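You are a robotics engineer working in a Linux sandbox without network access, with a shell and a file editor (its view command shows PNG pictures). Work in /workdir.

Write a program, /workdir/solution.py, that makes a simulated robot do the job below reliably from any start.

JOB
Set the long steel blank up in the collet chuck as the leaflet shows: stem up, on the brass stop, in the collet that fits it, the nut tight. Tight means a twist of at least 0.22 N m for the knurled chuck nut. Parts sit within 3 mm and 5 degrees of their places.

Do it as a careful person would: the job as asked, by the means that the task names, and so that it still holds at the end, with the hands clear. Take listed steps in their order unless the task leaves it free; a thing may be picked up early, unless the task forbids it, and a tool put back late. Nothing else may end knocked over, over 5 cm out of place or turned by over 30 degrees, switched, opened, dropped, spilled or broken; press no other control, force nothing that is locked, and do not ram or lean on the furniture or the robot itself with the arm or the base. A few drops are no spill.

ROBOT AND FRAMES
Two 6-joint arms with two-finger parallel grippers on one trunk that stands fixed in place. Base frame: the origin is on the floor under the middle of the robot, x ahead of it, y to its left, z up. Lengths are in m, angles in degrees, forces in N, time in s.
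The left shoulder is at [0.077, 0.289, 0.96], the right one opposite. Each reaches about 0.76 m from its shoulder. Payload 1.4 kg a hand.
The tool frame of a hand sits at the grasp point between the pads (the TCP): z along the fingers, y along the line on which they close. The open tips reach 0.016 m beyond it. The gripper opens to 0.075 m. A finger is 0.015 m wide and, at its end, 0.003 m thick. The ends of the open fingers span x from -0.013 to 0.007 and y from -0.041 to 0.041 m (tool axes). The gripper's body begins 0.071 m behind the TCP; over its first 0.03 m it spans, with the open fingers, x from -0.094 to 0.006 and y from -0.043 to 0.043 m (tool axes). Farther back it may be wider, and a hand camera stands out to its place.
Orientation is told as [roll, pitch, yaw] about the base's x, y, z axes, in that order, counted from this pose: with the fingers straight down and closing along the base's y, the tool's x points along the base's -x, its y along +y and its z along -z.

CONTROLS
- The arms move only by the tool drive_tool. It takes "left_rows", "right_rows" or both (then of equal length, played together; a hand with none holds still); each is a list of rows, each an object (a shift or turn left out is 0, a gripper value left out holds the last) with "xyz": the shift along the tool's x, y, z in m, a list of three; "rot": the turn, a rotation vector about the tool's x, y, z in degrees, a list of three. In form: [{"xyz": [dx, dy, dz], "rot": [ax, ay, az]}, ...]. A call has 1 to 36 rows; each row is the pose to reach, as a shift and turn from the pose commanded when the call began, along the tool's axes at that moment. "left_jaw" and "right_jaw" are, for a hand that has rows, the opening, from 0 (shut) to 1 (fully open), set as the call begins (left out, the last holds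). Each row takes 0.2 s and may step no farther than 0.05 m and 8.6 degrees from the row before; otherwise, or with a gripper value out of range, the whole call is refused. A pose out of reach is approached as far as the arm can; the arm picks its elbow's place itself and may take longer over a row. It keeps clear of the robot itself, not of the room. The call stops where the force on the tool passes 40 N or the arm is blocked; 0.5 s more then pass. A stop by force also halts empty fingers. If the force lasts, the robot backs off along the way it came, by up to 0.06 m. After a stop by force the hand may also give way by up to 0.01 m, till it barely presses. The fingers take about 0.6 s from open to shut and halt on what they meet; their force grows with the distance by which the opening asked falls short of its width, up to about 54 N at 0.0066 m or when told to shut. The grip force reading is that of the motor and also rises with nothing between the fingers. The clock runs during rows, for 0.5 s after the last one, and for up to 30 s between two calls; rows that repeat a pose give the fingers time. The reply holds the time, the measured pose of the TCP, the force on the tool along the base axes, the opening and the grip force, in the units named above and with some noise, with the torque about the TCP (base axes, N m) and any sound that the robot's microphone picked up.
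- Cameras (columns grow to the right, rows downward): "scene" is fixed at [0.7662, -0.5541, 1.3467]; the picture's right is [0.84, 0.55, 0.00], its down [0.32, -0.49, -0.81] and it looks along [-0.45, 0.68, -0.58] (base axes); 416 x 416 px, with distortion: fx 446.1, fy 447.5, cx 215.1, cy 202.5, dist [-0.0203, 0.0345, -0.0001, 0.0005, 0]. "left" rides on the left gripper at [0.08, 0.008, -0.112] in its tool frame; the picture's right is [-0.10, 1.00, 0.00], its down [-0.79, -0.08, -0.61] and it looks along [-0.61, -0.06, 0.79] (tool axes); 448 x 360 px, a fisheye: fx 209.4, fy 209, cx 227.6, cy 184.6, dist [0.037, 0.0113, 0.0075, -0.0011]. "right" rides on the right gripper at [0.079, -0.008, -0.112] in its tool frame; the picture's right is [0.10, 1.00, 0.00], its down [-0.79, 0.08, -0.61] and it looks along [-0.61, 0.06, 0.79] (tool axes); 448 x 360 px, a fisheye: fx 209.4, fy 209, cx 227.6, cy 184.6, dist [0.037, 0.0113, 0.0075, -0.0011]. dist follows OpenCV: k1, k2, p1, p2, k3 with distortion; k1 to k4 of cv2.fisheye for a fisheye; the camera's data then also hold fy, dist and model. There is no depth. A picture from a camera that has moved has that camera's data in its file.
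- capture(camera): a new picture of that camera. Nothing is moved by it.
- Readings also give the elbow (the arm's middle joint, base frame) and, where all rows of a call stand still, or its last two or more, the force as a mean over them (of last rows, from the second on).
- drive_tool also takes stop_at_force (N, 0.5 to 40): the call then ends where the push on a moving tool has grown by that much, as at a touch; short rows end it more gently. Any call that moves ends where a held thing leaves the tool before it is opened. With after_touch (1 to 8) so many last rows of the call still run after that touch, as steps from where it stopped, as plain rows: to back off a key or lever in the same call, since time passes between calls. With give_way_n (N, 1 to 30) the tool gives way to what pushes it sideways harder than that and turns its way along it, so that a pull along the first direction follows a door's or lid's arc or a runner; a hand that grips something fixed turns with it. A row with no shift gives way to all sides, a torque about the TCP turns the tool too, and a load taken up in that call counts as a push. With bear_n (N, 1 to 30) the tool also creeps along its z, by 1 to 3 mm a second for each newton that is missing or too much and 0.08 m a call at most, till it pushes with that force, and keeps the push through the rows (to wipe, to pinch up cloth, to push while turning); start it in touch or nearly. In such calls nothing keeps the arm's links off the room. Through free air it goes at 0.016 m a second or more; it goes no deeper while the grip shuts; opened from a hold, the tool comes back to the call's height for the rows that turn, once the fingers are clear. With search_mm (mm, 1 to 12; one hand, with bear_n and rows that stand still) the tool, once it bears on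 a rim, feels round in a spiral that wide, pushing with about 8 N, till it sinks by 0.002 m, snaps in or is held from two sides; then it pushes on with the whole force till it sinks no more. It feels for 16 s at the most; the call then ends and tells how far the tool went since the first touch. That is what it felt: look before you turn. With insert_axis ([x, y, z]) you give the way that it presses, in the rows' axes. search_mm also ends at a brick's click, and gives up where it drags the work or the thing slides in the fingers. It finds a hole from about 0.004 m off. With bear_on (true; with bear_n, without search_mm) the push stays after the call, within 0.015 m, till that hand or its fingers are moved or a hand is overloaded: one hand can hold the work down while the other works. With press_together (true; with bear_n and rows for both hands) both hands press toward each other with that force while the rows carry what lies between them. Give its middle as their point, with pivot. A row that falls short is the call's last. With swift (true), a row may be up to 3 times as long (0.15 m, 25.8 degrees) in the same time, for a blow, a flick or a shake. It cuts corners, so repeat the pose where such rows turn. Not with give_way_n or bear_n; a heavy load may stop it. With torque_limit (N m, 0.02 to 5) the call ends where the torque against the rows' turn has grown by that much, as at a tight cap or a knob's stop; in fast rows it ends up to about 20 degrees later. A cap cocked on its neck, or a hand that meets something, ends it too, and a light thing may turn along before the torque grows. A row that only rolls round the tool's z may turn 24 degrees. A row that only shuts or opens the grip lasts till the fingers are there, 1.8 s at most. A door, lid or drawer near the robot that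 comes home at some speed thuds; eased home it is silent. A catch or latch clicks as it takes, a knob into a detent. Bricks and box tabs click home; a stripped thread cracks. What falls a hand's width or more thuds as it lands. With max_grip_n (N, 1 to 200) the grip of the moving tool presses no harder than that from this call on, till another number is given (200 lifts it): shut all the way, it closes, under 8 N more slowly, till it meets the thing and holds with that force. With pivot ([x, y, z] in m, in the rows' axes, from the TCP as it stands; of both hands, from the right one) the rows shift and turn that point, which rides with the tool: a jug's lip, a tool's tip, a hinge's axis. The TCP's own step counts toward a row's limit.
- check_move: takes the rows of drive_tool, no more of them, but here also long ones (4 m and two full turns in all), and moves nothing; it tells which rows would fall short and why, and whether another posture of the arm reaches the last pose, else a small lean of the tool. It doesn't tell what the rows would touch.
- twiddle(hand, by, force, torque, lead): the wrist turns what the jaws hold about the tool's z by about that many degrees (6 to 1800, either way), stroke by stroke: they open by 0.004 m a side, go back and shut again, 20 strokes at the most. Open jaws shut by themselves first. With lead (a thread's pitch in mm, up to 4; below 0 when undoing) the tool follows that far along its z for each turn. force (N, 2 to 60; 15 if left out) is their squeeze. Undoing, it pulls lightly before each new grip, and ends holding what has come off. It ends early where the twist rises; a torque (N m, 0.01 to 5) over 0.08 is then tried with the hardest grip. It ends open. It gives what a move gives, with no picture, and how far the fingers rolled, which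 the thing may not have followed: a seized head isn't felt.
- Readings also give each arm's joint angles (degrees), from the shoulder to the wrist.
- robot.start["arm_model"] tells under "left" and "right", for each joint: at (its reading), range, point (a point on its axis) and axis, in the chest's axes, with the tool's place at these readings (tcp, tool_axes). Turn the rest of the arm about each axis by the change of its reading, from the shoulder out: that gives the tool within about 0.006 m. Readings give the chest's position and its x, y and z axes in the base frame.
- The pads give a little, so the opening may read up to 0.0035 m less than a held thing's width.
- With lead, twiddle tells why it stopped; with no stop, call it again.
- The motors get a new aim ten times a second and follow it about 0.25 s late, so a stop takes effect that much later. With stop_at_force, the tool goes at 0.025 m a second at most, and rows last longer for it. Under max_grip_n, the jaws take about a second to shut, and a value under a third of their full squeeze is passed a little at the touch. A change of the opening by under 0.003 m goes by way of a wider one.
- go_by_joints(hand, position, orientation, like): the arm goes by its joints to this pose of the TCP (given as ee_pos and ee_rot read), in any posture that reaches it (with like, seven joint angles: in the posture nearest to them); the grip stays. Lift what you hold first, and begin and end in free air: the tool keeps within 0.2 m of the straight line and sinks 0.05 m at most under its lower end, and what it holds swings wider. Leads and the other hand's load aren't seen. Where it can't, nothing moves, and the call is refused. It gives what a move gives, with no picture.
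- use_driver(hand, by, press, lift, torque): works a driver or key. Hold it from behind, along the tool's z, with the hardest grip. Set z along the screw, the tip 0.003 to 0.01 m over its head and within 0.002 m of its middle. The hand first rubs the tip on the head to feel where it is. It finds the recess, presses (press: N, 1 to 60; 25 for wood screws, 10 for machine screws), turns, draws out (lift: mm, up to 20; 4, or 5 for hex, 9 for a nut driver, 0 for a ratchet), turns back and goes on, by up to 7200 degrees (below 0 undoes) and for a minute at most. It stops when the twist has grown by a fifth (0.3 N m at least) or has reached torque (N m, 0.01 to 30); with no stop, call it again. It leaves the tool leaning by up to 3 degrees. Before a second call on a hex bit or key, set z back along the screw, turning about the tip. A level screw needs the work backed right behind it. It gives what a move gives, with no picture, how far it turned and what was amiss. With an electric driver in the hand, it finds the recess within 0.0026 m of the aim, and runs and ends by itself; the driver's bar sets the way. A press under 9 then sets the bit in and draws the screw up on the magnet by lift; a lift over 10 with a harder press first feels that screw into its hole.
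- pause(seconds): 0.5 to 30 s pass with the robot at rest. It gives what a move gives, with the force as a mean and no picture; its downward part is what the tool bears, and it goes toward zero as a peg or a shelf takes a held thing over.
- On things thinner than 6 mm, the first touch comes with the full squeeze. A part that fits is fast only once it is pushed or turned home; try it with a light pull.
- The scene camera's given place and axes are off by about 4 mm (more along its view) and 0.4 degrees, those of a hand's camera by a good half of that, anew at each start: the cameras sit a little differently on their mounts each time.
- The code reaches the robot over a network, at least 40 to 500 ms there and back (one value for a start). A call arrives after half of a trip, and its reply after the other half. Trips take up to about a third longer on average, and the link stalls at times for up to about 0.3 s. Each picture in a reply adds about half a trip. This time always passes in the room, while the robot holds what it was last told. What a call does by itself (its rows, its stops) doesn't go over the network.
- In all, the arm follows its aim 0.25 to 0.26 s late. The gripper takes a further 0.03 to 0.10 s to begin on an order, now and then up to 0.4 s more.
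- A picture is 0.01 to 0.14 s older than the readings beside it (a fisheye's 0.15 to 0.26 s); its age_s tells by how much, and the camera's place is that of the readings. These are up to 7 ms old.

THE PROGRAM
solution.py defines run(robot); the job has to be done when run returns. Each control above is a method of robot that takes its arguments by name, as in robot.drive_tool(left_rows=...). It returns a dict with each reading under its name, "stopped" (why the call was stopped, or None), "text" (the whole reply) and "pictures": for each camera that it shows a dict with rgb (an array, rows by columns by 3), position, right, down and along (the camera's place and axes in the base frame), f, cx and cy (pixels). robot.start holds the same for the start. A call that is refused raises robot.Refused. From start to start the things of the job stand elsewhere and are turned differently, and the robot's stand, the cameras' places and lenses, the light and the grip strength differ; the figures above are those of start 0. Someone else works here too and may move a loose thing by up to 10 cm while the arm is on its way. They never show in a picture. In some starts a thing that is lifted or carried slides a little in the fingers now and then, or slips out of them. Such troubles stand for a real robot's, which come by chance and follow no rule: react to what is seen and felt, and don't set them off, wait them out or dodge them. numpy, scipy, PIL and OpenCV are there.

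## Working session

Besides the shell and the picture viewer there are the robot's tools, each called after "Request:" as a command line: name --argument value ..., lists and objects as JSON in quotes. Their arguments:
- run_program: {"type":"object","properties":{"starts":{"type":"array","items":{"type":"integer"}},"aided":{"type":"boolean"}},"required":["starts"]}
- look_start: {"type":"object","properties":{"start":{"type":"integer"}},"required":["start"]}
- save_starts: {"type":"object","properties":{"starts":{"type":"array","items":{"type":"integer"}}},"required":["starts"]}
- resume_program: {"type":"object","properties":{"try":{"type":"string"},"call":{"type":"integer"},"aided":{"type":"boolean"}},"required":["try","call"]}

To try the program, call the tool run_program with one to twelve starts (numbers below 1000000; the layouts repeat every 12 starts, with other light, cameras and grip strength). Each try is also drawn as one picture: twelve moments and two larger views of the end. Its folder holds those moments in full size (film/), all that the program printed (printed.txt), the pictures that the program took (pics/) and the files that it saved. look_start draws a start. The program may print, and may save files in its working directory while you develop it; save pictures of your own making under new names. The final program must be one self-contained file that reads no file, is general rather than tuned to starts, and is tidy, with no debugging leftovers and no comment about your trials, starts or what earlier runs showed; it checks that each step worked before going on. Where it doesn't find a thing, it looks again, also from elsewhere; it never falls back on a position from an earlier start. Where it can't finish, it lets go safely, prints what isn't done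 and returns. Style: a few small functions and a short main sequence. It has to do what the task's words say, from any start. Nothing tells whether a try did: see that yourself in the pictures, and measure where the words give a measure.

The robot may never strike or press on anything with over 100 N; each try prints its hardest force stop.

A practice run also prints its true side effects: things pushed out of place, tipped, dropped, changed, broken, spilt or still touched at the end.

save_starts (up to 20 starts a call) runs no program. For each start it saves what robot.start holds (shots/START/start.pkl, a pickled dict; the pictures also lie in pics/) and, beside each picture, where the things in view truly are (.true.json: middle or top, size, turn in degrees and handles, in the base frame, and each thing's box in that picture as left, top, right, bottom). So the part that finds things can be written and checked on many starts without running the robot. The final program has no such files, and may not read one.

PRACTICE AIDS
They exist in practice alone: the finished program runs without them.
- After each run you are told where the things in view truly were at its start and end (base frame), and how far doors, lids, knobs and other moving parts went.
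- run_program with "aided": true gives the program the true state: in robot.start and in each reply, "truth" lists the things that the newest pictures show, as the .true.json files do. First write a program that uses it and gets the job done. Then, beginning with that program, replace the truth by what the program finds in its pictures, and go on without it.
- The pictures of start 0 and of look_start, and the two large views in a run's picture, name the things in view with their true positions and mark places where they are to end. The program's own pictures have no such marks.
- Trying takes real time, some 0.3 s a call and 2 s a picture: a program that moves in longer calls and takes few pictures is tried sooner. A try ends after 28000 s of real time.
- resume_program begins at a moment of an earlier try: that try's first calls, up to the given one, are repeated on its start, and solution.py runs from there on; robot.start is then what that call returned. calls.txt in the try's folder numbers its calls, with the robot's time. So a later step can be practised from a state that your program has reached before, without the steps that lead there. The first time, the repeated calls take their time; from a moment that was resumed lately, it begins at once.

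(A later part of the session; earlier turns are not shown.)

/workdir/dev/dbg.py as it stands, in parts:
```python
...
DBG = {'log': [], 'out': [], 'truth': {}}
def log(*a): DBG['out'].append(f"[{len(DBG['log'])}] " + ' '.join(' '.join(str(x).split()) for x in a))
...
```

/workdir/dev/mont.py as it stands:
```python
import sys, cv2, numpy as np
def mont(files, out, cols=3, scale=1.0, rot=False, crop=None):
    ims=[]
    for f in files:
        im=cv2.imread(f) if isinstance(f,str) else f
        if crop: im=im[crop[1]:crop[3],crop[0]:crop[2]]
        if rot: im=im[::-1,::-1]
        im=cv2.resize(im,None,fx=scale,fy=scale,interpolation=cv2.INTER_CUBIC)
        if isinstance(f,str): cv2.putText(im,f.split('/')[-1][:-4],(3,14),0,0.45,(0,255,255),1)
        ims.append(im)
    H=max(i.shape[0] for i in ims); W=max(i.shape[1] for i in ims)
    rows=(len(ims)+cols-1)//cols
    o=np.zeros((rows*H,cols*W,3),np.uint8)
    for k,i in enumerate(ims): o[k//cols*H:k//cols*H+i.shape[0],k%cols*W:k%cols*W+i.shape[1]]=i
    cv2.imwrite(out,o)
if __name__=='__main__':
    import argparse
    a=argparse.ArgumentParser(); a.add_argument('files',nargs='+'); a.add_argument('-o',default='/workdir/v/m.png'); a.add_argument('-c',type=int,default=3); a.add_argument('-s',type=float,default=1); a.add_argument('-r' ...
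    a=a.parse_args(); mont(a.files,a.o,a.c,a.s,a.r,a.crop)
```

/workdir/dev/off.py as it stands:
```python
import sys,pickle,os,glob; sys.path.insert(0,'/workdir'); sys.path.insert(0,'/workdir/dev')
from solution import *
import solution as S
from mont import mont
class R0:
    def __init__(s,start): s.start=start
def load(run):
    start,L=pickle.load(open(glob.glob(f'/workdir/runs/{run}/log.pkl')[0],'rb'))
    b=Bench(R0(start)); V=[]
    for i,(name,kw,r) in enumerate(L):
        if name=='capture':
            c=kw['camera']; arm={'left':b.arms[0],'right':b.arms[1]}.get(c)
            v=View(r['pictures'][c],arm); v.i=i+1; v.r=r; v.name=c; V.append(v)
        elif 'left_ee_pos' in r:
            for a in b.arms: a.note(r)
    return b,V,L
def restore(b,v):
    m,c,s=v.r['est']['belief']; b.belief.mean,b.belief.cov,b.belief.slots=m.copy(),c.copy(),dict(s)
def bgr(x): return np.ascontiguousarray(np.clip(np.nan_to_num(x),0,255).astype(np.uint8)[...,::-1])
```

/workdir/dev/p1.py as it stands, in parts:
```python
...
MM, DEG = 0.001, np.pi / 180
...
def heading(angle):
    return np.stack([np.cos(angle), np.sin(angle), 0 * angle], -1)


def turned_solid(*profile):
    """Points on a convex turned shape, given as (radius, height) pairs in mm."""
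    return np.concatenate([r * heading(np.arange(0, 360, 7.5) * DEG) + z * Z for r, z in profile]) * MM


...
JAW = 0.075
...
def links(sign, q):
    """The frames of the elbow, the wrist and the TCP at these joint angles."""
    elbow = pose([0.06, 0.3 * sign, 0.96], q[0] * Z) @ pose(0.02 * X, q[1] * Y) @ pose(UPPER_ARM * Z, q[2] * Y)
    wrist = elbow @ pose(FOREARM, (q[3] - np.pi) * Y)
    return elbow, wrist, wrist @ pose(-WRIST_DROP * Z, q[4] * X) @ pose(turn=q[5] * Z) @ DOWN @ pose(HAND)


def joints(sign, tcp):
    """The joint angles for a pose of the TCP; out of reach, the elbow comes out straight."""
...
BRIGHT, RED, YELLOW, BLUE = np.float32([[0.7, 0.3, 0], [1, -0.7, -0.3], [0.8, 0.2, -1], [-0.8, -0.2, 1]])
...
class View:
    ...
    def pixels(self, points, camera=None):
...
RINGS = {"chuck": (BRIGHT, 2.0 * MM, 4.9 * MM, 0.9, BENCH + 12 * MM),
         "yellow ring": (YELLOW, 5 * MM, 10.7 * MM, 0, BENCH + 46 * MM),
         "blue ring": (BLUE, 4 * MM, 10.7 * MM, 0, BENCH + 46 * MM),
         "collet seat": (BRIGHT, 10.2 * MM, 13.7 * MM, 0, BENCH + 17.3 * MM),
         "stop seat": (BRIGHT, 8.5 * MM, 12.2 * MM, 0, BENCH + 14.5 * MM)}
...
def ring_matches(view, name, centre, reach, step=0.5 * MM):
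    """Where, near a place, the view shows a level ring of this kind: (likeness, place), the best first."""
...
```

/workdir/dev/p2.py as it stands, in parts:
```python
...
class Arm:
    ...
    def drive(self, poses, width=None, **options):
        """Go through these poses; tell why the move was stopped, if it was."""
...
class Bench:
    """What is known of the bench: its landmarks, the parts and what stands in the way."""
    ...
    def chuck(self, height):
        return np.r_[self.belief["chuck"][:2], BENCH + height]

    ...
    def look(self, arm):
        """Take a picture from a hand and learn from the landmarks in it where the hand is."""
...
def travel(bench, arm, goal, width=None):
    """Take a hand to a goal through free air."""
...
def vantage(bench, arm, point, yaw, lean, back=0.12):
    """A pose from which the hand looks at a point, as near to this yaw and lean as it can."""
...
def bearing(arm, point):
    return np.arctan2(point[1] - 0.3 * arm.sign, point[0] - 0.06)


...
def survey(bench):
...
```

Request:
run_program --starts '[3,4,6,10]' --aided true

```text
start 3: the program ran to its end; ended at 117 s after 58 calls; force stops 0; side effects: none; picture: runs/009_start3/film.png
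truly, at the start (base frame, m): depth stop middle [0.69, -0.039, 0.735], turned 109.0 degrees; red-ringed collet middle [0.408, 0.145, 0.738], turned -157.0 degrees; long steel blank middle [0.593, -0.019, 0.772], turned -45.0 degrees; knurled chuck nut middle [0.503, 0.086, 0.733], turned 49.0 degrees; blue-ringed collet middle [0.364, 0.204, 0.748], turned -45.0 degrees; yellow-ringed collet middle [0.277, 0.117, 0.748], turned -45.0 degrees; collet board middle [0.32, 0.16, 0.729], turned -45.0 degrees; collet chuck leaflet middle [0.608, 0.178, 0.867], turned -47.0 degrees; chuck parts board middle [0.547, -0.066, 0.732], turned -45.0 degrees
truly, at the end (base frame, m): depth stop middle [0.69, -0.039, 0.735], turned 109.0 degrees; red-ringed collet middle [0.408, 0.145, 0.738], turned -157.0 degrees; long steel blank middle [0.593, -0.019, 0.772], turned -45.0 degrees; knurled chuck nut middle [0.503, 0.086, 0.733], turned 49.0 degrees; yellow-ringed collet middle [0.277, 0.117, 0.748], turned -45.0 degrees; chuck parts board middle [0.547, -0.066, 0.732], turned -45.0 degrees; collet board middle [0.32, 0.16, 0.729], turned -45.0 degrees; blue-ringed collet middle [0.364, 0.204, 0.748], turned -45.0 degrees; collet chuck leaflet middle [0.608, 0.178, 0.867], turned -47.0 degrees; coolant valve fitting middle [0.634, -0.125, 0.759], turned -45.0 degrees; round nozzle middle [0.574, -0.185, 0.746], turned -45.0 degrees; hose board middle [0.631, -0.179, 0.73], turned -45.0 degrees; two-way branch middle [0.625, -0.236, 0.752], turned -45.0 degrees; short hose piece middle [0.689, -0.173, 0.751], turned -45.0 degrees

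start 4: the program ran to its end; ended at 87 s after 45 calls; force stops 0; side effects: none; picture: runs/009_start4/film.png
truly, at the start (base frame, m): depth stop middle [0.571, 0.103, 0.735], turned 8.0 degrees; red-ringed collet middle [0.568, 0.183, 0.738], turned 120.0 degrees; long steel blank middle [0.624, -0.027, 0.772], turned -106.0 degrees; knurled chuck nut middle [0.433, 0.183, 0.738], turned 116.0 degrees; round nozzle middle [0.475, -0.137, 0.746], turned -90.0 degrees; two-way branch middle [0.475, -0.209, 0.752], turned -90.0 degrees; hose board middle [0.52, -0.173, 0.73], turned -90.0 degrees; coolant valve fitting middle [0.56, -0.137, 0.759], turned -90.0 degrees; chuck parts board middle [0.561, -0.009, 0.732], turned -106.0 degrees; short hose piece middle [0.565, -0.209, 0.751], turned -90.0 degrees; yellow-ringed collet middle [0.478, 0.287, 0.748], turned -90.0 degrees
truly, at the end (base frame, m): depth stop middle [0.571, 0.103, 0.735], turned 8.0 degrees; red-ringed collet middle [0.568, 0.183, 0.738], turned 120.0 degrees; long steel blank middle [0.624, -0.027, 0.772], turned -106.0 degrees; knurled chuck nut middle [0.433, 0.183, 0.738], turned 116.0 degrees; chuck parts board middle [0.561, -0.009, 0.732], turned -106.0 degrees; round nozzle middle [0.475, -0.137, 0.746], turned -90.0 degrees; yellow-ringed collet middle [0.478, 0.287, 0.748], turned -90.0 degrees; coolant valve fitting middle [0.56, -0.137, 0.759], turned -90.0 degrees; collet board middle [0.54, 0.287, 0.729], turned -90.0 degrees; hose board middle [0.52, -0.173, 0.73], turned -90.0 degrees; blue-ringed collet middle [0.602, 0.287, 0.748], turned -90.0 degrees; two-way branch middle [0.475, -0.209, 0.752], turned -90.0 degrees; collet chuck leaflet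 middle [0.764, 0.122, 0.867], turned -87.0 degrees; short hose piece middle [0.565, -0.209, 0.751], turned -90.0 degrees

start 6: the program ran to its end; ended at 97 s after 43 calls; force stops 0; side effects: none; picture: runs/009_start6/film.png
truly, at the start (base frame, m): depth stop middle [0.423, 0.444, 0.735], turned 109.0 degrees; red-ringed collet middle [0.427, 0.238, 0.738], turned -17.0 degrees; long steel blank middle [0.573, 0.371, 0.772], turned -38.0 degrees; knurled chuck nut middle [0.266, 0.356, 0.733], turned -50.0 degrees; yellow-ringed collet middle [0.241, 0.435, 0.748], turned -45.0 degrees; collet board middle [0.285, 0.479, 0.729], turned -45.0 degrees; round nozzle middle [0.539, 0.133, 0.746], turned -45.0 degrees; blue-ringed collet middle [0.329, 0.523, 0.748], turned -45.0 degrees; two-way branch middle [0.59, 0.082, 0.752], turned -45.0 degrees; chuck parts board middle [0.533, 0.319, 0.732], turned -38.0 degrees; hose board middle [0.596, 0.139, 0.73], turned -45.0 degrees; coolant valve fitting middle [0.599, 0.193, 0.759], turned -45.0 degrees; collet chuck leaflet middle [0.565, 0.533, 0.867], turned -45.0 degrees; short hose piece middle [0.653, 0.146, 0.751], turned -45.0 degrees
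truly, at the end (base frame, m): depth stop middle [0.423, 0.444, 0.735], turned 109.0 degrees; red-ringed collet middle [0.427, 0.238, 0.738], turned -17.0 degrees; long steel blank middle [0.573, 0.371, 0.772], turned -38.0 degrees; knurled chuck nut middle [0.266, 0.356, 0.733], turned -50.0 degrees; yellow-ringed collet middle [0.241, 0.435, 0.748], turned -45.0 degrees; round nozzle middle [0.539, 0.133, 0.746], turned -45.0 degrees; chuck parts board middle [0.533, 0.319, 0.732], turned -38.0 degrees; collet board middle [0.285, 0.479, 0.729], turned -45.0 degrees; coolant valve fitting middle [0.599, 0.193, 0.759], turned -45.0 degrees; blue-ringed collet middle [0.329, 0.523, 0.748], turned -45.0 degrees; hose board middle [0.596, 0.139, 0.73], turned -45.0 degrees; two-way branch middle [0.59, 0.082, 0.752], turned -45.0 degrees; short hose piece middle [0.653, 0.146, 0.751], turned -45.0 degrees; collet chuck leaflet middle [0.565, 0.533, 0.867], turned -45.0 degrees

start 10: the program ran to its end; ended at 107 s after 58 calls; force stops 0; side effects: none; picture: runs/009_start10/film.png
truly, at the start (base frame, m): depth stop middle [0.43, 0.167, 0.735], turned -132.0 degrees; red-ringed collet middle [0.479, 0.205, 0.738], turned -130.0 degrees; long steel blank middle [0.563, 0.055, 0.772], turned -25.0 degrees; knurled chuck nut middle [0.679, -0.024, 0.733], turned -113.0 degrees; yellow-ringed collet middle [0.277, 0.117, 0.748], turned -45.0 degrees; collet board middle [0.32, 0.16, 0.729], turned -45.0 degrees; blue-ringed collet middle [0.364, 0.204, 0.748], turned -45.0 degrees; chuck parts board middle [0.535, -0.004, 0.732], turned -25.0 degrees; round nozzle middle [0.574, -0.185, 0.746], turned -45.0 degrees; coolant valve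 fitting middle [0.634, -0.125, 0.759], turned -45.0 degrees
truly, at the end (base frame, m): depth stop middle [0.43, 0.167, 0.735], turned -132.0 degrees; red-ringed collet middle [0.479, 0.205, 0.738], turned -130.0 degrees; long steel blank middle [0.563, 0.055, 0.772], turned -25.0 degrees; knurled chuck nut middle [0.679, -0.024, 0.733], turned -113.0 degrees; chuck parts board middle [0.535, -0.004, 0.732], turned -25.0 degrees; yellow-ringed collet middle [0.277, 0.117, 0.748], turned -45.0 degrees; collet board middle [0.32, 0.16, 0.729], turned -45.0 degrees; blue-ringed collet middle [0.364, 0.204, 0.748], turned -45.0 degrees; collet chuck leaflet middle [0.601, 0.215, 0.867], turned -45.0 degrees; coolant valve fitting middle [0.634, -0.125, 0.759], turned -45.0 degrees; round nozzle middle [0.574, -0.185, 0.746], turned -45.0 degrees; hose board middle [0.631, -0.179, 0.73], turned -45.0 degrees; two-way branch middle [0.625, -0.236, 0.752], turned -45.0 degrees; short hose piece middle [0.689, -0.173, 0.751], turned -45.0 degrees
```

```bash
cd /workdir; cat runs/009_start3/out.txt; cat runs/009_start4/out.txt | cut -c1-200
```

```text
[8] reg left [0, 1, 2, 3] [18.8 21. 21.5 19.1] [0.2 0.1 0.1 0.2] moved [ 5.69 3.39 -4.92] [ 1.04 -1.16 0.08]
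[11] reg left [0, 1, 2, 3] [1. 0.9 0.7 0.9] [0.3 0.1 0. 0.1] moved [-0.94 -0.87 0.57] [-0.44 0.54 0.41]
[14] reg left [0, 1, 2, 3, 4] [1. 1.2 1.3 0.8 1.7] [0.3 0.2 0. 0.2 0. ] moved [-0.75 0.2 0.54] [-0.28 0.31 -0.63]
[17] reg left [1, 3] [2.3 3.1] [0.1 0.1] moved [ 0.9 3.27 -0.85] [ 0.33 0.04 -0.2 ]
[20] reg left [1, 2, 3] [1.6 2.2 2.7] [0.2 0.1 0.1] moved [ 1.34 1.97 -1.31] [ 0.78 -0.05 -0.26]
[24] reg left [0, 1, 2, 3, 6] [2.5 3.8 3.6 2.5 1.7] [0.4 0.2 0.4 0.4 0.1] moved [-1.33 0.44 0.98] [ 0.46 -0.08 0.58]
[27] reg left [0, 1, 2, 3, 5, 6] [0.5 0.6 0.2 0.8 5.3 1.7] [0.2 0.2 0.1 0.3 0. 0.4] moved [-1.28 -0.52 -0.74] [ 0.2 -0.03 0.42]
[30] reg left [0, 2, 3, 6] [1.6 1.8 1.3 1.9] [0.4 0.3 0.3 0.2] moved [-0.98 -0.52 -0.52] [ 0.02 0.1 -0.53]
[36] reg right [0, 1, 2, 3] [7.2 5.4 7.2 8.4] [0.2 0.2 0.1 0.1] moved [ 2.68 5.53 -0.2 ] [-0.27 -1.92 0.83]
[39] reg right [0, 1, 2, 3, 4, 5] [1.1 1.3 1.7 1.6 2.8 1.5] [0.5 0.1 0.1 0.2 0. 0.4] moved [-0.62 2.96 -0.32] [-0.59 -1.02 -0.24]
[42] reg right [0, 1, 2, 3, 7] [1.6 1.2 1.1 1.2 2.6] [0.3 0.2 0.1 0.2 0.7] moved [-0.09 0.86 0.98] [-0.29 -0.56 0.17]
[45] reg right [1, 3, 5] [3.4 2.5 3.4] [0.2 0.1 0.1] moved [-1.56 -1.54 -1.61] [-0.16 0.27 0.28]
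[48] reg right [0, 1, 2, 3, 4, 5] [2.6 2.5 2.7 2.9 3.6 2.3] [0.1 0.3 0.2 0.1 0. 0.2] moved [1.82 0.24 1.51] [ 0.39 -0.1 -0.18]
[52] reg right [0, 1, 2, 3, 4, 7] [2.1 1.8 2.3 2.3 1.6 2.5] [0.5 0.4 0.4 0.3 0.1 0.7] moved [ 1.6 -0.83 -1.9 ] [0.11 0.16 0.02]
[55] reg right [0, 1, 2, 3, 4, 5, 6] [1.7 1.5 1.2 1.2 0.6 1.2 0.9] [0.6 0.4 0.5 0.2 0.2 0.2 0.2] moved [-0.29 0.28 -0.98] [0.28 0.36 0.1 ]
[58] reg right [0, 1, 2, 3, 4, 5, 6, 7] [0.3 0.9 0.4 0.1 1.3 1.3 0.9 0.8] [0.2 0.3 0.2 0.1 0.1 0.2 0.3 0.4] moved [-0.74 0.45 -0.15] [-0.13 -0.02 0.39]
[58] left offsets [ 7.43 25.64 -14.08 11.33 18.67 -11. ] [ 4.74 8.58 12.49 6.97 5.15 6.54]
[58] left sag [-9.36 -3.97 5.09] [6.95 9.86 7.62]
[58] left play [-1.88 0.26 0.69 1.39 -0.63 -4.38] [2.38 1.85 2.22 2.67 3.67 2.91]
[58] left mount [ 0.41 -0.76 1.49 1.51 0.91 0.31] [0.19 0.36 0.29 1.89 2.32 1.3 ]
[58] right offsets [ 23.28 -7.39 7.6 -39.75 -37.93 1.08] [ 3.95 8.62 12.52 6.68 4.22 6.89]
[58] right sag [9.81 1.33 6.61] [6.98 9.87 7.33]
[58] right play [ 1.44 -0.31 0.2 0.72 0.08 3.42] [2.08 1.71 2.2 2.47 3.15 2.6 ]
[58] right mount [ 3.17 -0.43 -1.83 -4.04 -0.88 0.86] [0.2 0.37 0.29 1.84 2.32 1.33]
[58] chuck [ 399.56 8.2 2362.11] [1.57 1.7 6.57]
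[58] stop seat [557.02 -60.58] [1.86 2.34]
[58] blue ring [367.43 200.52] [1.87 1.87]
[58] collet seat [324.3 156.54] [1.76 1.7 ]
[58] yellow ring [280.53 115.3 ] [1.66 1.61]
[58] cpu 3.865900439
[8] reg left [0, 1, 2, 3] [2.6 2.6 2.8 2.5] [0.2 0. 0.2 0.3] moved [ 6.58 -5.07 0.1 ] [-2.28 -1.07 0.17]
[11] reg left [0, 1, 3] [0.7 0.4 0.5] [0.2 0.1 0.1] moved [-1.1 0.73 -0.75] [0.56 0.25 0.74]
[14] reg left [0, 1, 3] [0.7 0.3 0.3] [0.4 0.2 0.3] moved [ 0.02 0.79 -1.12] [0.57 0.05 0.53]
[17] reg left [0, 1, 4, 5, 6] [0.3 0.4 1.6 1.1 0.7] [0.1 0.1 0. 0. 0. ] moved [-0.32 -1.28 0.62] [-0. -0.1 -0.15]
[20] reg left [1, 3, 4, 5] [1.1 1.3 2. 1.3] [0.1 0.1 0.1 0.3] moved [1.31 0.71 0.5 ] [-0.19 -0.22 0.25]
[24] reg left [0, 1, 3, 7] [0.7 1. 0.2 0.6] [0.3 0.2 0.4 0.2] moved [ 0.37 -0.26 -1.45] [-0.14 0.05 0.06]
[27] reg left [0, 1, 3] [0.9 0.7 0.9] [0.4 0.2 0.5] moved [ 0.6 -0.9 -0.34] [-0.13 -0.21 0.12]
[30] reg left [0, 1, 3, 5, 6, 7] [2.2 1.6 1.5 0.4 1.1 1.9] [0.4 0.1 0.2 0. 0.2 0.2] moved [-0.64 -0.94 0.07] [-0.09 0.1 -0.14]
[45] left offsets [ 4.51 -6.13 1.61 -35.81 -18.17 29.79] [ 6.32 9.63 13.62 8.4 6.65 8.71]
[45] left sag [6.38 2.31 4.24] [7.14 9.96 7.76]
[45] left play [-2.33 0.24 0.28 0.3 -1.32 -1.03] [2.26 1.79 2.21 2.52 3.55 2.9 ]
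[45] left mount [ 0.01 0.3 0.72 -0.31 2.53 1.06] [0.2 0.37 0.29 1.88 2.38 1.3 ]
[45] right offsets [0. 0. 0. 0. 0. 0.] [20.94 31.42 26.18 43.63 43.63 43.63]
[45] right sag [0. 0. 0.] [10.47 10.47 10.47]
[45] right play [0. 0. 0. 0. 0. 0.] [3.49 2.62 2.62 3.49 4.36 4.36]
[45] right mount [0. 0. 0. 0. 0. 0.] [2.2 1.5 2.4 3. 3. 3. ]
[45] chuck [ 493.05 123.98 1564.72] [1.98 2.14 9.33]
[45] yellow ring [486.38 284.07] [2.01 2.17]
[45] collet seat [546.6 282.36] [2.14 2.34]
[45] stop seat [574.07 -14.01] [2.84 2.51]
[45] blue ring [607.93 281.9 ] [2.43 2.63]
[45] cpu 2.796156527
```

```bash
cd /workdir/dev; cat > p3.py <<'E'


def run(robot):
    bench = Bench(robot)
    DBG['bench'] = bench
    arm = survey(bench)
    T = DBG['truth']
    log(T['depth stop'])
    bench.posts = {n: [(*t['centre'][:2], max(t['size'][:2]) / 2, t['centre'][2] + t['size'][2] / 2)] for n, t in T.items() if 'board' not in n and 'leaflet' not in n}
    bench.posts['chuck'] = [(*bench.chuck(0)[:2], 0.03, 0.79)]
    for name in ('chuck', 'depth stop', 'red-ringed collet', 'long steel blank', 'knurled chuck nut'):
        x, y, r, top = bench.posts[name][0]
        for lean in (45, 0):
            p = np.array([x, y, top + 0.025])
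            goal = vantage(bench, arm, p + 0.02 * heading(bearing(arm, p)), bearing(arm, p), lean * DEG, 0)
            if goal is not None:
                travel(bench, arm, goal, JAW)
                bench.look(arm)
                DBG['log'][-1][2]['what'] = name, (x, y)
                log(name, lean, goal[:3, 2])
E
cat p1.py p2.py p3.py dbg.py > ../solution.py; python -c "
import pickle
s,L=pickle.load(open('/workdir/runs/009_start10/log.pkl','rb')); print(s['truth'][0])"
```

```text
{'name': 'depth stop', 'centre': [0.43, 0.167, 0.735], 'size': [0.017, 0.017, 0.03], 'yaw': -132.0, 'tilt': 0, 'foot_top_z': [0.72, 0.75]}
```

Request:
run_program --starts '[11]' --aided true

```text
start 11: the program ran to its end; ended at 105 s after 57 calls; force stops 0; side effects: none; picture: runs/010_start11/film.png
truly, at the start (base frame, m): depth stop middle [0.487, 0.136, 0.735], turned -63.0 degrees; red-ringed collet middle [0.561, 0.156, 0.738], turned -172.0 degrees; long steel blank middle [0.654, -0.087, 0.772], turned -84.0 degrees; knurled chuck nut middle [0.604, 0.038, 0.733], turned -17.0 degrees; yellow-ringed collet middle [0.478, 0.237, 0.748], turned -90.0 degrees; round nozzle middle [0.475, -0.187, 0.746], turned -90.0 degrees; two-way branch middle [0.475, -0.259, 0.752], turned -90.0 degrees; collet board middle [0.54, 0.237, 0.729], turned -90.0 degrees; coolant valve fitting middle [0.56, -0.187, 0.759], turned -90.0 degrees; hose board middle [0.52, -0.223, 0.73], turned -90.0 degrees; blue-ringed collet middle [0.602, 0.237, 0.748], turned -90.0 degrees; chuck parts board middle [0.588, -0.094, 0.732], turned -84.0 degrees; short hose piece middle [0.565, -0.259, 0.751], turned -90.0 degrees
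truly, at the end (base frame, m): depth stop middle [0.487, 0.136, 0.735], turned -63.0 degrees; red-ringed collet middle [0.561, 0.156, 0.738], turned -172.0 degrees; long steel blank middle [0.654, -0.087, 0.772], turned -84.0 degrees; knurled chuck nut middle [0.604, 0.038, 0.733], turned -17.0 degrees; chuck parts board middle [0.588, -0.094, 0.732], turned -84.0 degrees; collet chuck leaflet middle [0.776, 0.072, 0.867], turned -90.0 degrees; blue-ringed collet middle [0.602, 0.237, 0.748], turned -90.0 degrees; coolant valve fitting middle [0.56, -0.187, 0.759], turned -90.0 degrees; collet board middle [0.54, 0.237, 0.729], turned -90.0 degrees; round nozzle middle [0.475, -0.187, 0.746], turned -90.0 degrees; yellow-ringed collet middle [0.478, 0.237, 0.748], turned -90.0 degrees; hose board middle [0.52, -0.223, 0.73], turned -90.0 degrees; short hose piece middle [0.565, -0.259, 0.751], turned -90.0 degrees; two-way branch middle [0.475, -0.259, 0.752], turned -90.0 degrees
```

```bash
cd /workdir/dev; tail -22 ../runs/010_start11/out.txt | cut -c1-170; cat > t14.py <<'E'
from off import *
b,V,L=load('010_start11'); tiles=[]
for v in V:
    if 'what' in v.r:
        restore(b,v); name,(x,y)=v.r['what']
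        c=v.pixels([x,y,.755 if name in('chuck','long steel blank') else .735]).round().astype(int)
        im=cv2.copyMakeBorder(bgr(v.rgb*1.1),100,100,100,100,0)
        h=75
        tiles.append(im[100+c[1]-h:100+c[1]+h,100+c[0]-62:100+c[0]+62][::-1,::-1])
mont(tiles[::2]+tiles[1::2],'/workdir/v/m.png',5,3.2)
E
python t14.py
```

```text
[15] reg left [0, 1, 2, 3] [5.5 5.5 5.2 5.7] [0.3 0.5 0.2 0.1] moved [-2.71 2.71 -1.19] [ 0.36 0.4 -2.18]
[18] reg left [0, 1, 2, 4, 5] [1.2 1.9 1.3 4.3 2.2] [0.2 0.5 0.1 0. 0. ] moved [0.08 2.75 1.11] [ 0.29 -0.09 0.07]
[21] reg left [1, 2, 3, 4] [1.5 1.5 1.5 1.6] [0. 0.1 0. 0.1] moved [ 1.24 -0.54 0.78] [-0.03 -0.22 -0.13]
[25] reg left [0, 1, 2, 3, 7] [0.9 0.6 0.5 0.6 0.3] [0.5 0.3 0.1 0.3 0.1] moved [ 0.6 -0.02 0.02] [-0.31 0.02 0.12]
[28] reg left [0, 1, 2, 3] [2.1 2.1 1.5 1.2] [0.5 0.4 0.2 0.4] moved [ 0.26 -1.03 -0.66] [-0.42 0.05 -0.05]
[31] reg left [0, 1, 3, 5] [1.5 1.3 1.4 1.3] [0.2 0.1 0.1 0. ] moved [-0.46 -0.96 0.11] [-0.11 0.07 0.01]
[31] {'name': 'depth stop', 'centre': [0.487, 0.136, 0.735], 'size': [0.017, 0.017, 0.03], 'yaw': -63.0, 'tilt': 0, 'foot_top_z': [0.72, 0.75]}
[34] reg left [1, 3] [1.1 1.7] [0. 0.] moved [-1.04 -0.6 0.53] [-0.08 -0.05 -0.09]
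[34] chuck 45 [ 0.57 -0.3 -0.77]
[37] reg left [1, 2, 3, 5, 6] [0.3 0.2 0.2 0.4 0.6] [0.1 0. 0. 0. 0.1] moved [0. 0.15 0.3 ] [ 0.03 -0.01 0.06]
[37] chuck 0 [ 0.15 -0.08 -0.98]
[41] reg left [0, 2] [4.2 2.1] [0. 0.] moved [-1.06 -1.91 0.51] [-0.03 0.14 -0.4 ]
[41] depth stop 45 [ 0.38 0.52 -0.77]
[44] reg left [0, 1, 2] [1.6 1.2 0.5] [0.3 0.8 0.3] moved [-0.2 -0.31 -0.64] [ 0.15 -0.03 -0.19]
[44] depth stop 0 [ 0. 0. -1.]
[48] reg left [1, 5] [2.4 1.1] [0. 0.1] moved [-1.31 -0.17 0.65] [ 0.21 0.02 -0.28]
[48] red-ringed collet 45 [ 0.62 -0.18 -0.77]
[51] reg left [1, 5] [2.7 2.7] [0. 0.] moved [-1.17 -0.96 -0.93] [-0.01 0.23 -0.11]
[51] red-ringed collet 0 [ 0.33 -0.09 -0.94]
[54] knurled chuck nut 45 [ 0.49 -0.42 -0.77]
[57] knurled chuck nut 0 [ 0.49 -0.42 -0.77]
[57] cpu 3.352740874
```

View /workdir/v/m.png

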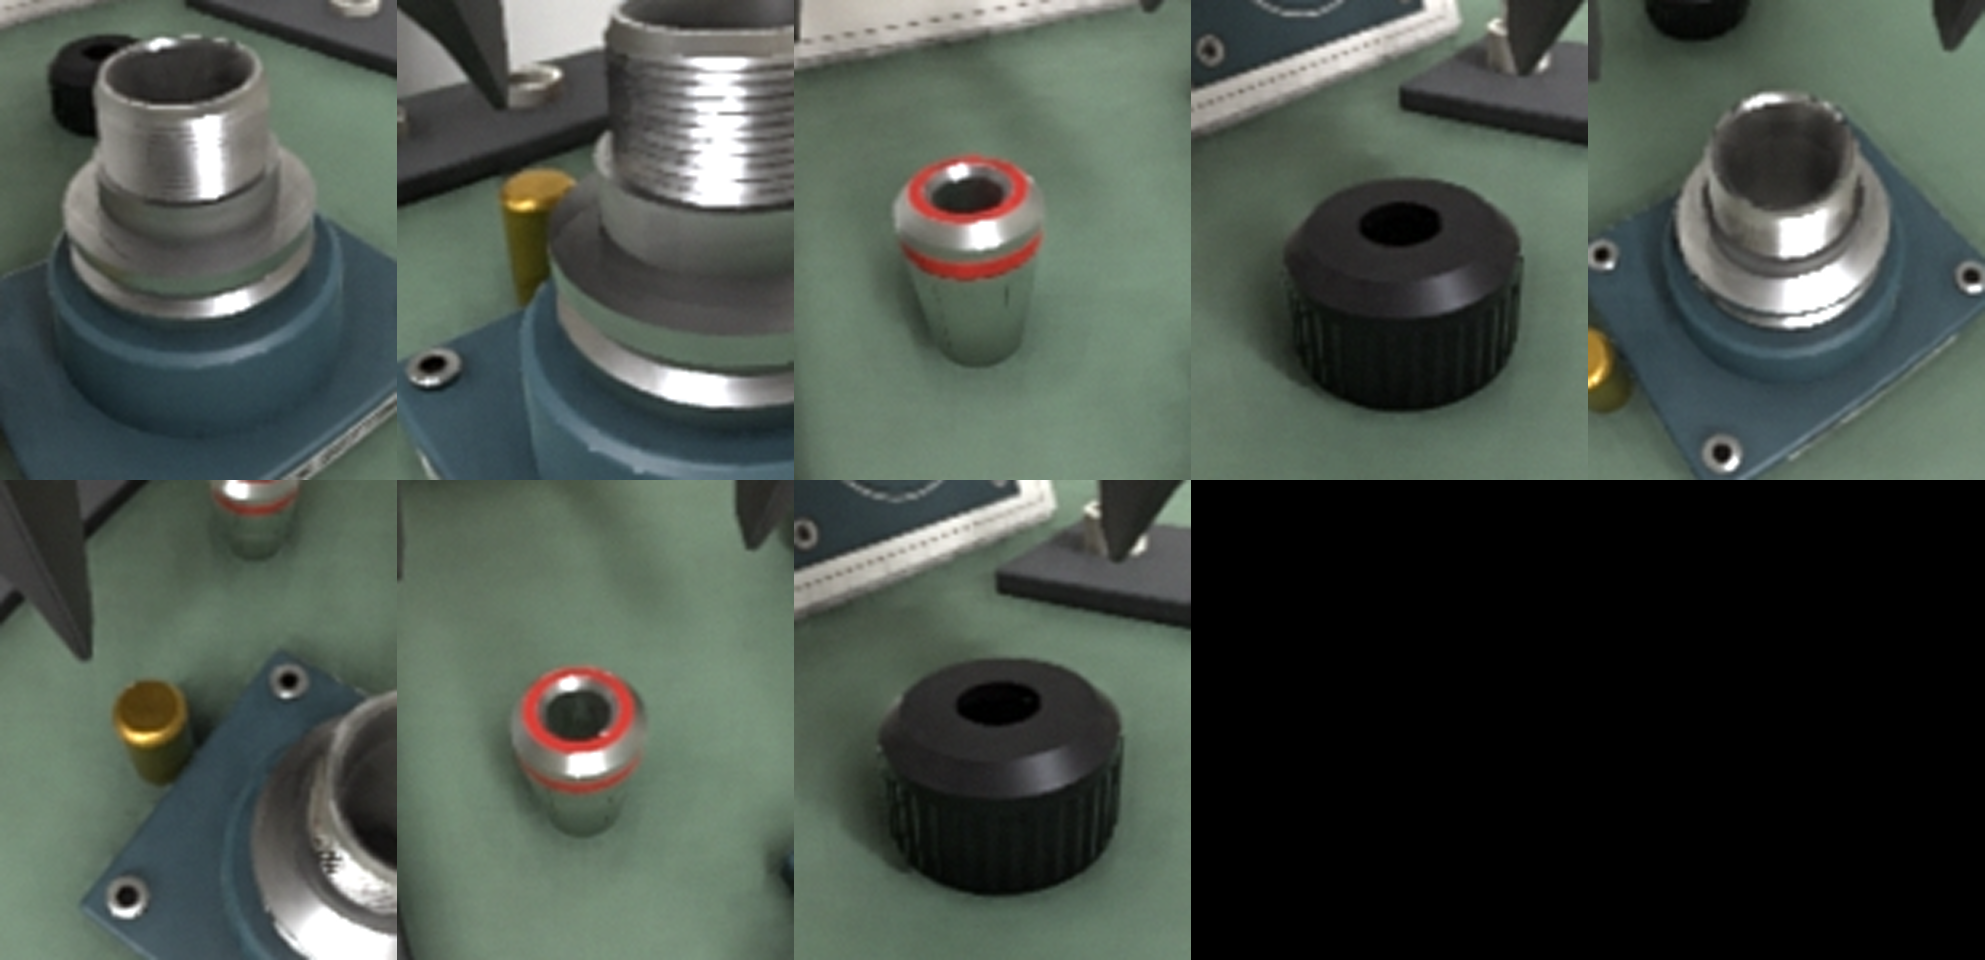

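```bash
cd /workdir/dev; cat >> off.py <<'E'
def zoom(v,centre,w=62,h=75,s=5,pts=(),rot=True,gain=1.1):
    c=(v.pixels(centre) if len(centre)==3 else np.array(centre)).round().astype(int)
    im=cv2.copyMakeBorder(bgr(v.rgb*gain),300,300,300,300,0)[300+c[1]-h:300+c[1]+h,300+c[0]-w:300+c[0]+w]
    im=cv2.resize(im,None,fx=s,fy=s,interpolation=cv2.INTER_CUBIC)
    cols=[(0,255,255),(255,0,255),(0,255,0),(255,128,0)]
    for k,P in enumerate(pts):
        P=np.asarray(P)
        for p in (v.pixels(P) if P.shape[-1]==3 else P):
            q=(p-c+[w,h]+.5)*s-.5; cv2.circle(im,(int(round(q[0])),int(round(q[1]))),1,cols[k%4],-1)
    return np.ascontiguousarray(im[::-1,::-1]) if rot else im
E
cat > t14.py <<'E'
from off import *
b,V,L=load('010_start11'); tiles=[]
W=[v for v in V if 'what' in v.r]
for k in (0,1,2):
    v=W[k]; restore(b,v); c=b.chuck(0)
    tiles.append(zoom(v,c+.05*Z,pts=[c+turned_solid((14,70)),c+turned_solid((31,10),(31,30)),c+turned_solid((16,50))]))
S.RINGS['red']=(RED,7.5*MM,10.7*MM,0,.756)
for k in (4,5):
    v=W[k]; restore(b,v); f=ring_matches(v,'red',np.r_[v.r['what'][1],0],.02); print(f); c=f[0][1]-.036*Z
    tiles.append(zoom(v,c+.02*Z,39,47,8,pts=[c+turned_solid((10.7,36),(7.5,36)),c+turned_solid((13,32),(8.5,0)),c+turned_solid((12.5,27))]))
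v=W[6]; restore(b,v); c=np.r_[v.r['what'][1],.72]+[.005,-.003,0]
tiles.append(zoom(v,c+.015*Z,52,62,6,gain=2,pts=[c+turned_solid((17,26),(7,26)),c+turned_solid((21,21),(21,0))]))
mont(tiles,'/workdir/v/m.png',3,1)
E
python t14.py
```

```text
[(np.float32(0.8573362), array([0.55, 0.16, 0.76]))]
[(np.float32(0.90463316), array([0.55, 0.16, 0.76]))]
```

View /workdir/v/m.png

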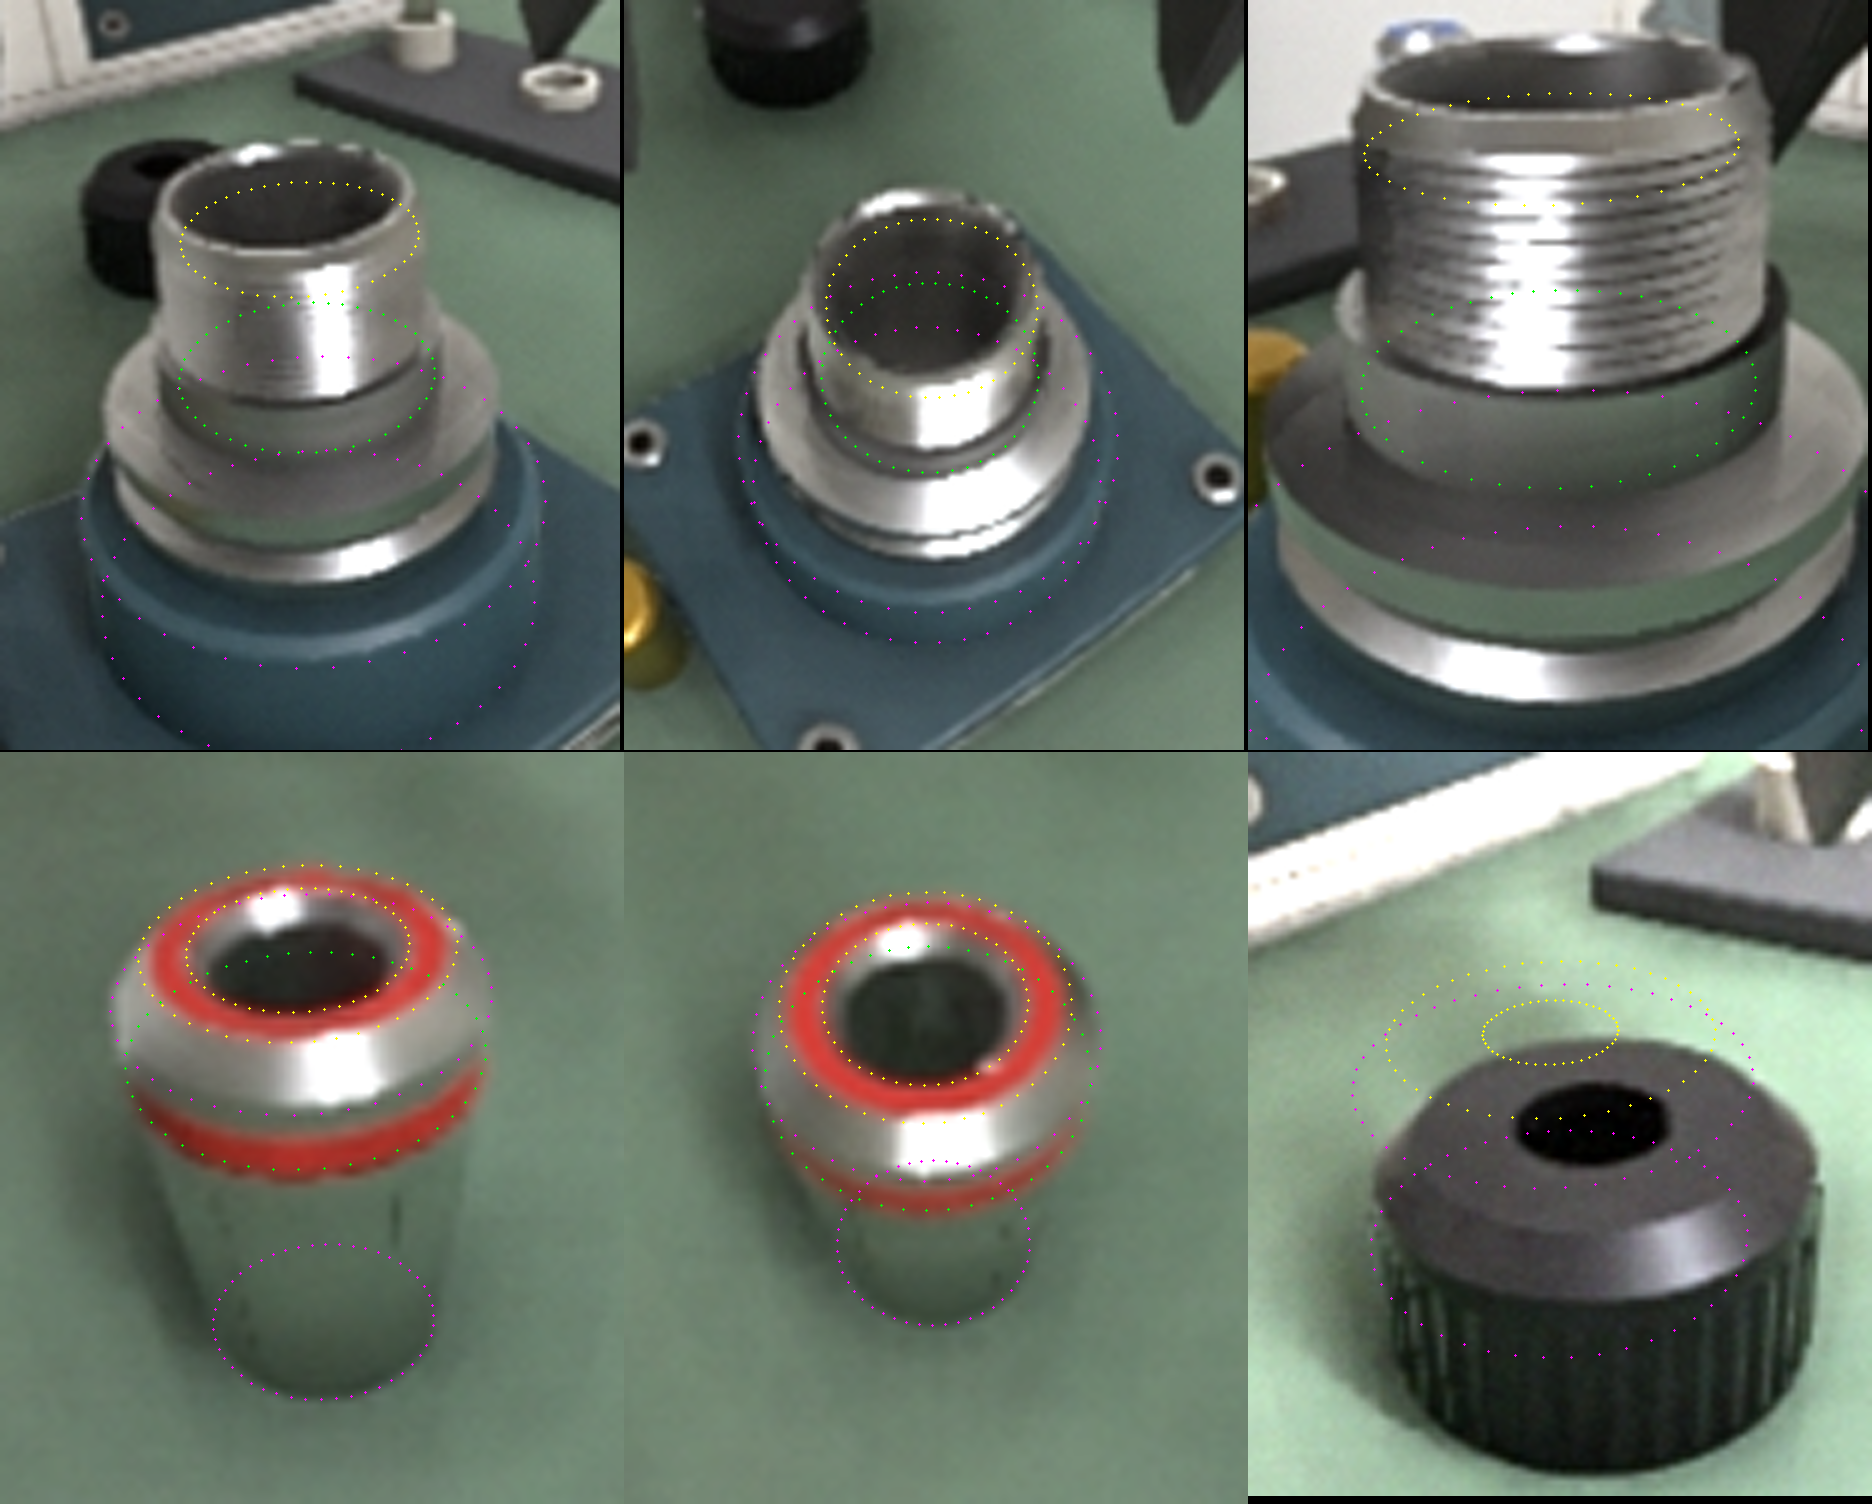

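```bash
cd /workdir/dev; cat > p3.py <<'E'


def run(robot):
    bench = Bench(robot)
    arm = survey(bench)
    rng = np.random.default_rng(1)
    for k in range(45):
        p = bench.chuck(0.012) + [-0.03, 0.07, 0]
        yaw = bearing(arm, p) + rng.uniform(-70, 70) * DEG
        goal = vantage(bench, arm, p + rng.uniform(0, 0.08) * heading(yaw) + rng.uniform(-0.04, 0.04, 3) * [1, 1, 0], yaw, rng.uniform(0, 25) * DEG, rng.uniform(0.14, 0.17))
        if goal is None: continue
        travel(bench, arm, goal, JAW)
        q = joints(arm.sign, goal)
        d = rng.choice([-1, 1], 6) * 2 * DEG
        for s in (1, -1):
            q0 = arm.q
            arm.drive([links(arm.sign, q + s * d * t)[2] for t in ((0.3, 0.6, 1) if s > 0 else (-0.5, 0, 0.5, 1))])
            bench.look(arm)
            DBG['log'][-1][2]['dq'] = arm.q - q0
E
cat p1.py p2.py p3.py dbg.py > ../solution.py
```

```text
(no output)
```

Request:
run_program --starts '[10,8]' --aided true

```text
start 10: the program ran to its end; ended at 445 s after 350 calls; force stops 0; side effects: none; picture: runs/011_start10/film.png
truly, at the start (base frame, m): depth stop middle [0.43, 0.167, 0.735], turned -132.0 degrees; red-ringed collet middle [0.479, 0.205, 0.738], turned -130.0 degrees; long steel blank middle [0.563, 0.055, 0.772], turned -25.0 degrees; knurled chuck nut middle [0.679, -0.024, 0.733], turned -113.0 degrees; yellow-ringed collet middle [0.277, 0.117, 0.748], turned -45.0 degrees; collet board middle [0.32, 0.16, 0.729], turned -45.0 degrees; blue-ringed collet middle [0.364, 0.204, 0.748], turned -45.0 degrees; chuck parts board middle [0.535, -0.004, 0.732], turned -25.0 degrees; round nozzle middle [0.574, -0.185, 0.746], turned -45.0 degrees; coolant valve fitting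 middle [0.634, -0.125, 0.759], turned -45.0 degrees
truly, at the end (base frame, m): depth stop middle [0.43, 0.167, 0.735], turned -132.0 degrees; red-ringed collet middle [0.479, 0.205, 0.738], turned -130.0 degrees; long steel blank middle [0.563, 0.055, 0.772], turned -25.0 degrees; knurled chuck nut middle [0.679, -0.024, 0.733], turned -113.0 degrees; yellow-ringed collet middle [0.277, 0.117, 0.748], turned -45.0 degrees; chuck parts board middle [0.535, -0.004, 0.732], turned -25.0 degrees; collet board middle [0.32, 0.16, 0.729], turned -45.0 degrees; blue-ringed collet middle [0.364, 0.204, 0.748], turned -45.0 degrees; collet chuck leaflet middle [0.601, 0.215, 0.867], turned -45.0 degrees; round nozzle middle [0.574, -0.185, 0.746], turned -45.0 degrees; coolant valve fitting middle [0.634, -0.125, 0.759], turned -45.0 degrees; hose board middle [0.631, -0.179, 0.73], turned -45.0 degrees; two-way branch middle [0.625, -0.236, 0.752], turned -45.0 degrees; short hose piece middle [0.689, -0.173, 0.751], turned -45.0 degrees

start 8: the program ran to its end; ended at 514 s after 351 calls; force stops 0; side effects: none; picture: runs/011_start8/film.png
truly, at the start (base frame, m): depth stop middle [0.338, 0.073, 0.735], turned 33.0 degrees; red-ringed collet middle [0.634, 0.027, 0.738], turned -115.0 degrees; long steel blank middle [0.563, -0.018, 0.772], turned -48.0 degrees; knurled chuck nut middle [0.506, 0.132, 0.733], turned 42.0 degrees; yellow-ringed collet middle [0.277, 0.117, 0.748], turned -45.0 degrees; blue-ringed collet middle [0.364, 0.204, 0.748], turned -45.0 degrees; collet board middle [0.32, 0.16, 0.729], turned -45.0 degrees; chuck parts board middle [0.514, -0.062, 0.732], turned -48.0 degrees; collet chuck leaflet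 middle [0.601, 0.215, 0.867], turned -45.0 degrees; round nozzle middle [0.574, -0.185, 0.746], turned -45.0 degrees; coolant valve fitting middle [0.634, -0.125, 0.759], turned -45.0 degrees; two-way branch middle [0.625, -0.236, 0.752], turned -45.0 degrees; hose board middle [0.631, -0.179, 0.73], turned -45.0 degrees; short hose piece middle [0.689, -0.173, 0.751], turned -45.0 degrees
truly, at the end (base frame, m): depth stop middle [0.338, 0.073, 0.735], turned 33.0 degrees; red-ringed collet middle [0.634, 0.027, 0.738], turned -115.0 degrees; long steel blank middle [0.563, -0.018, 0.772], turned -48.0 degrees; knurled chuck nut middle [0.506, 0.132, 0.733], turned 42.0 degrees; yellow-ringed collet middle [0.277, 0.117, 0.748], turned -45.0 degrees; chuck parts board middle [0.514, -0.062, 0.732], turned -48.0 degrees; collet board middle [0.32, 0.16, 0.729], turned -45.0 degrees; blue-ringed collet middle [0.364, 0.204, 0.748], turned -45.0 degrees; collet chuck leaflet middle [0.601, 0.215, 0.867], turned -45.0 degrees; round nozzle middle [0.574, -0.185, 0.746], turned -45.0 degrees; coolant valve fitting middle [0.634, -0.125, 0.759], turned -45.0 degrees; hose board middle [0.631, -0.179, 0.73], turned -45.0 degrees; two-way branch middle [0.625, -0.236, 0.752], turned -45.0 degrees; short hose piece middle [0.689, -0.173, 0.751], turned -45.0 degrees
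```

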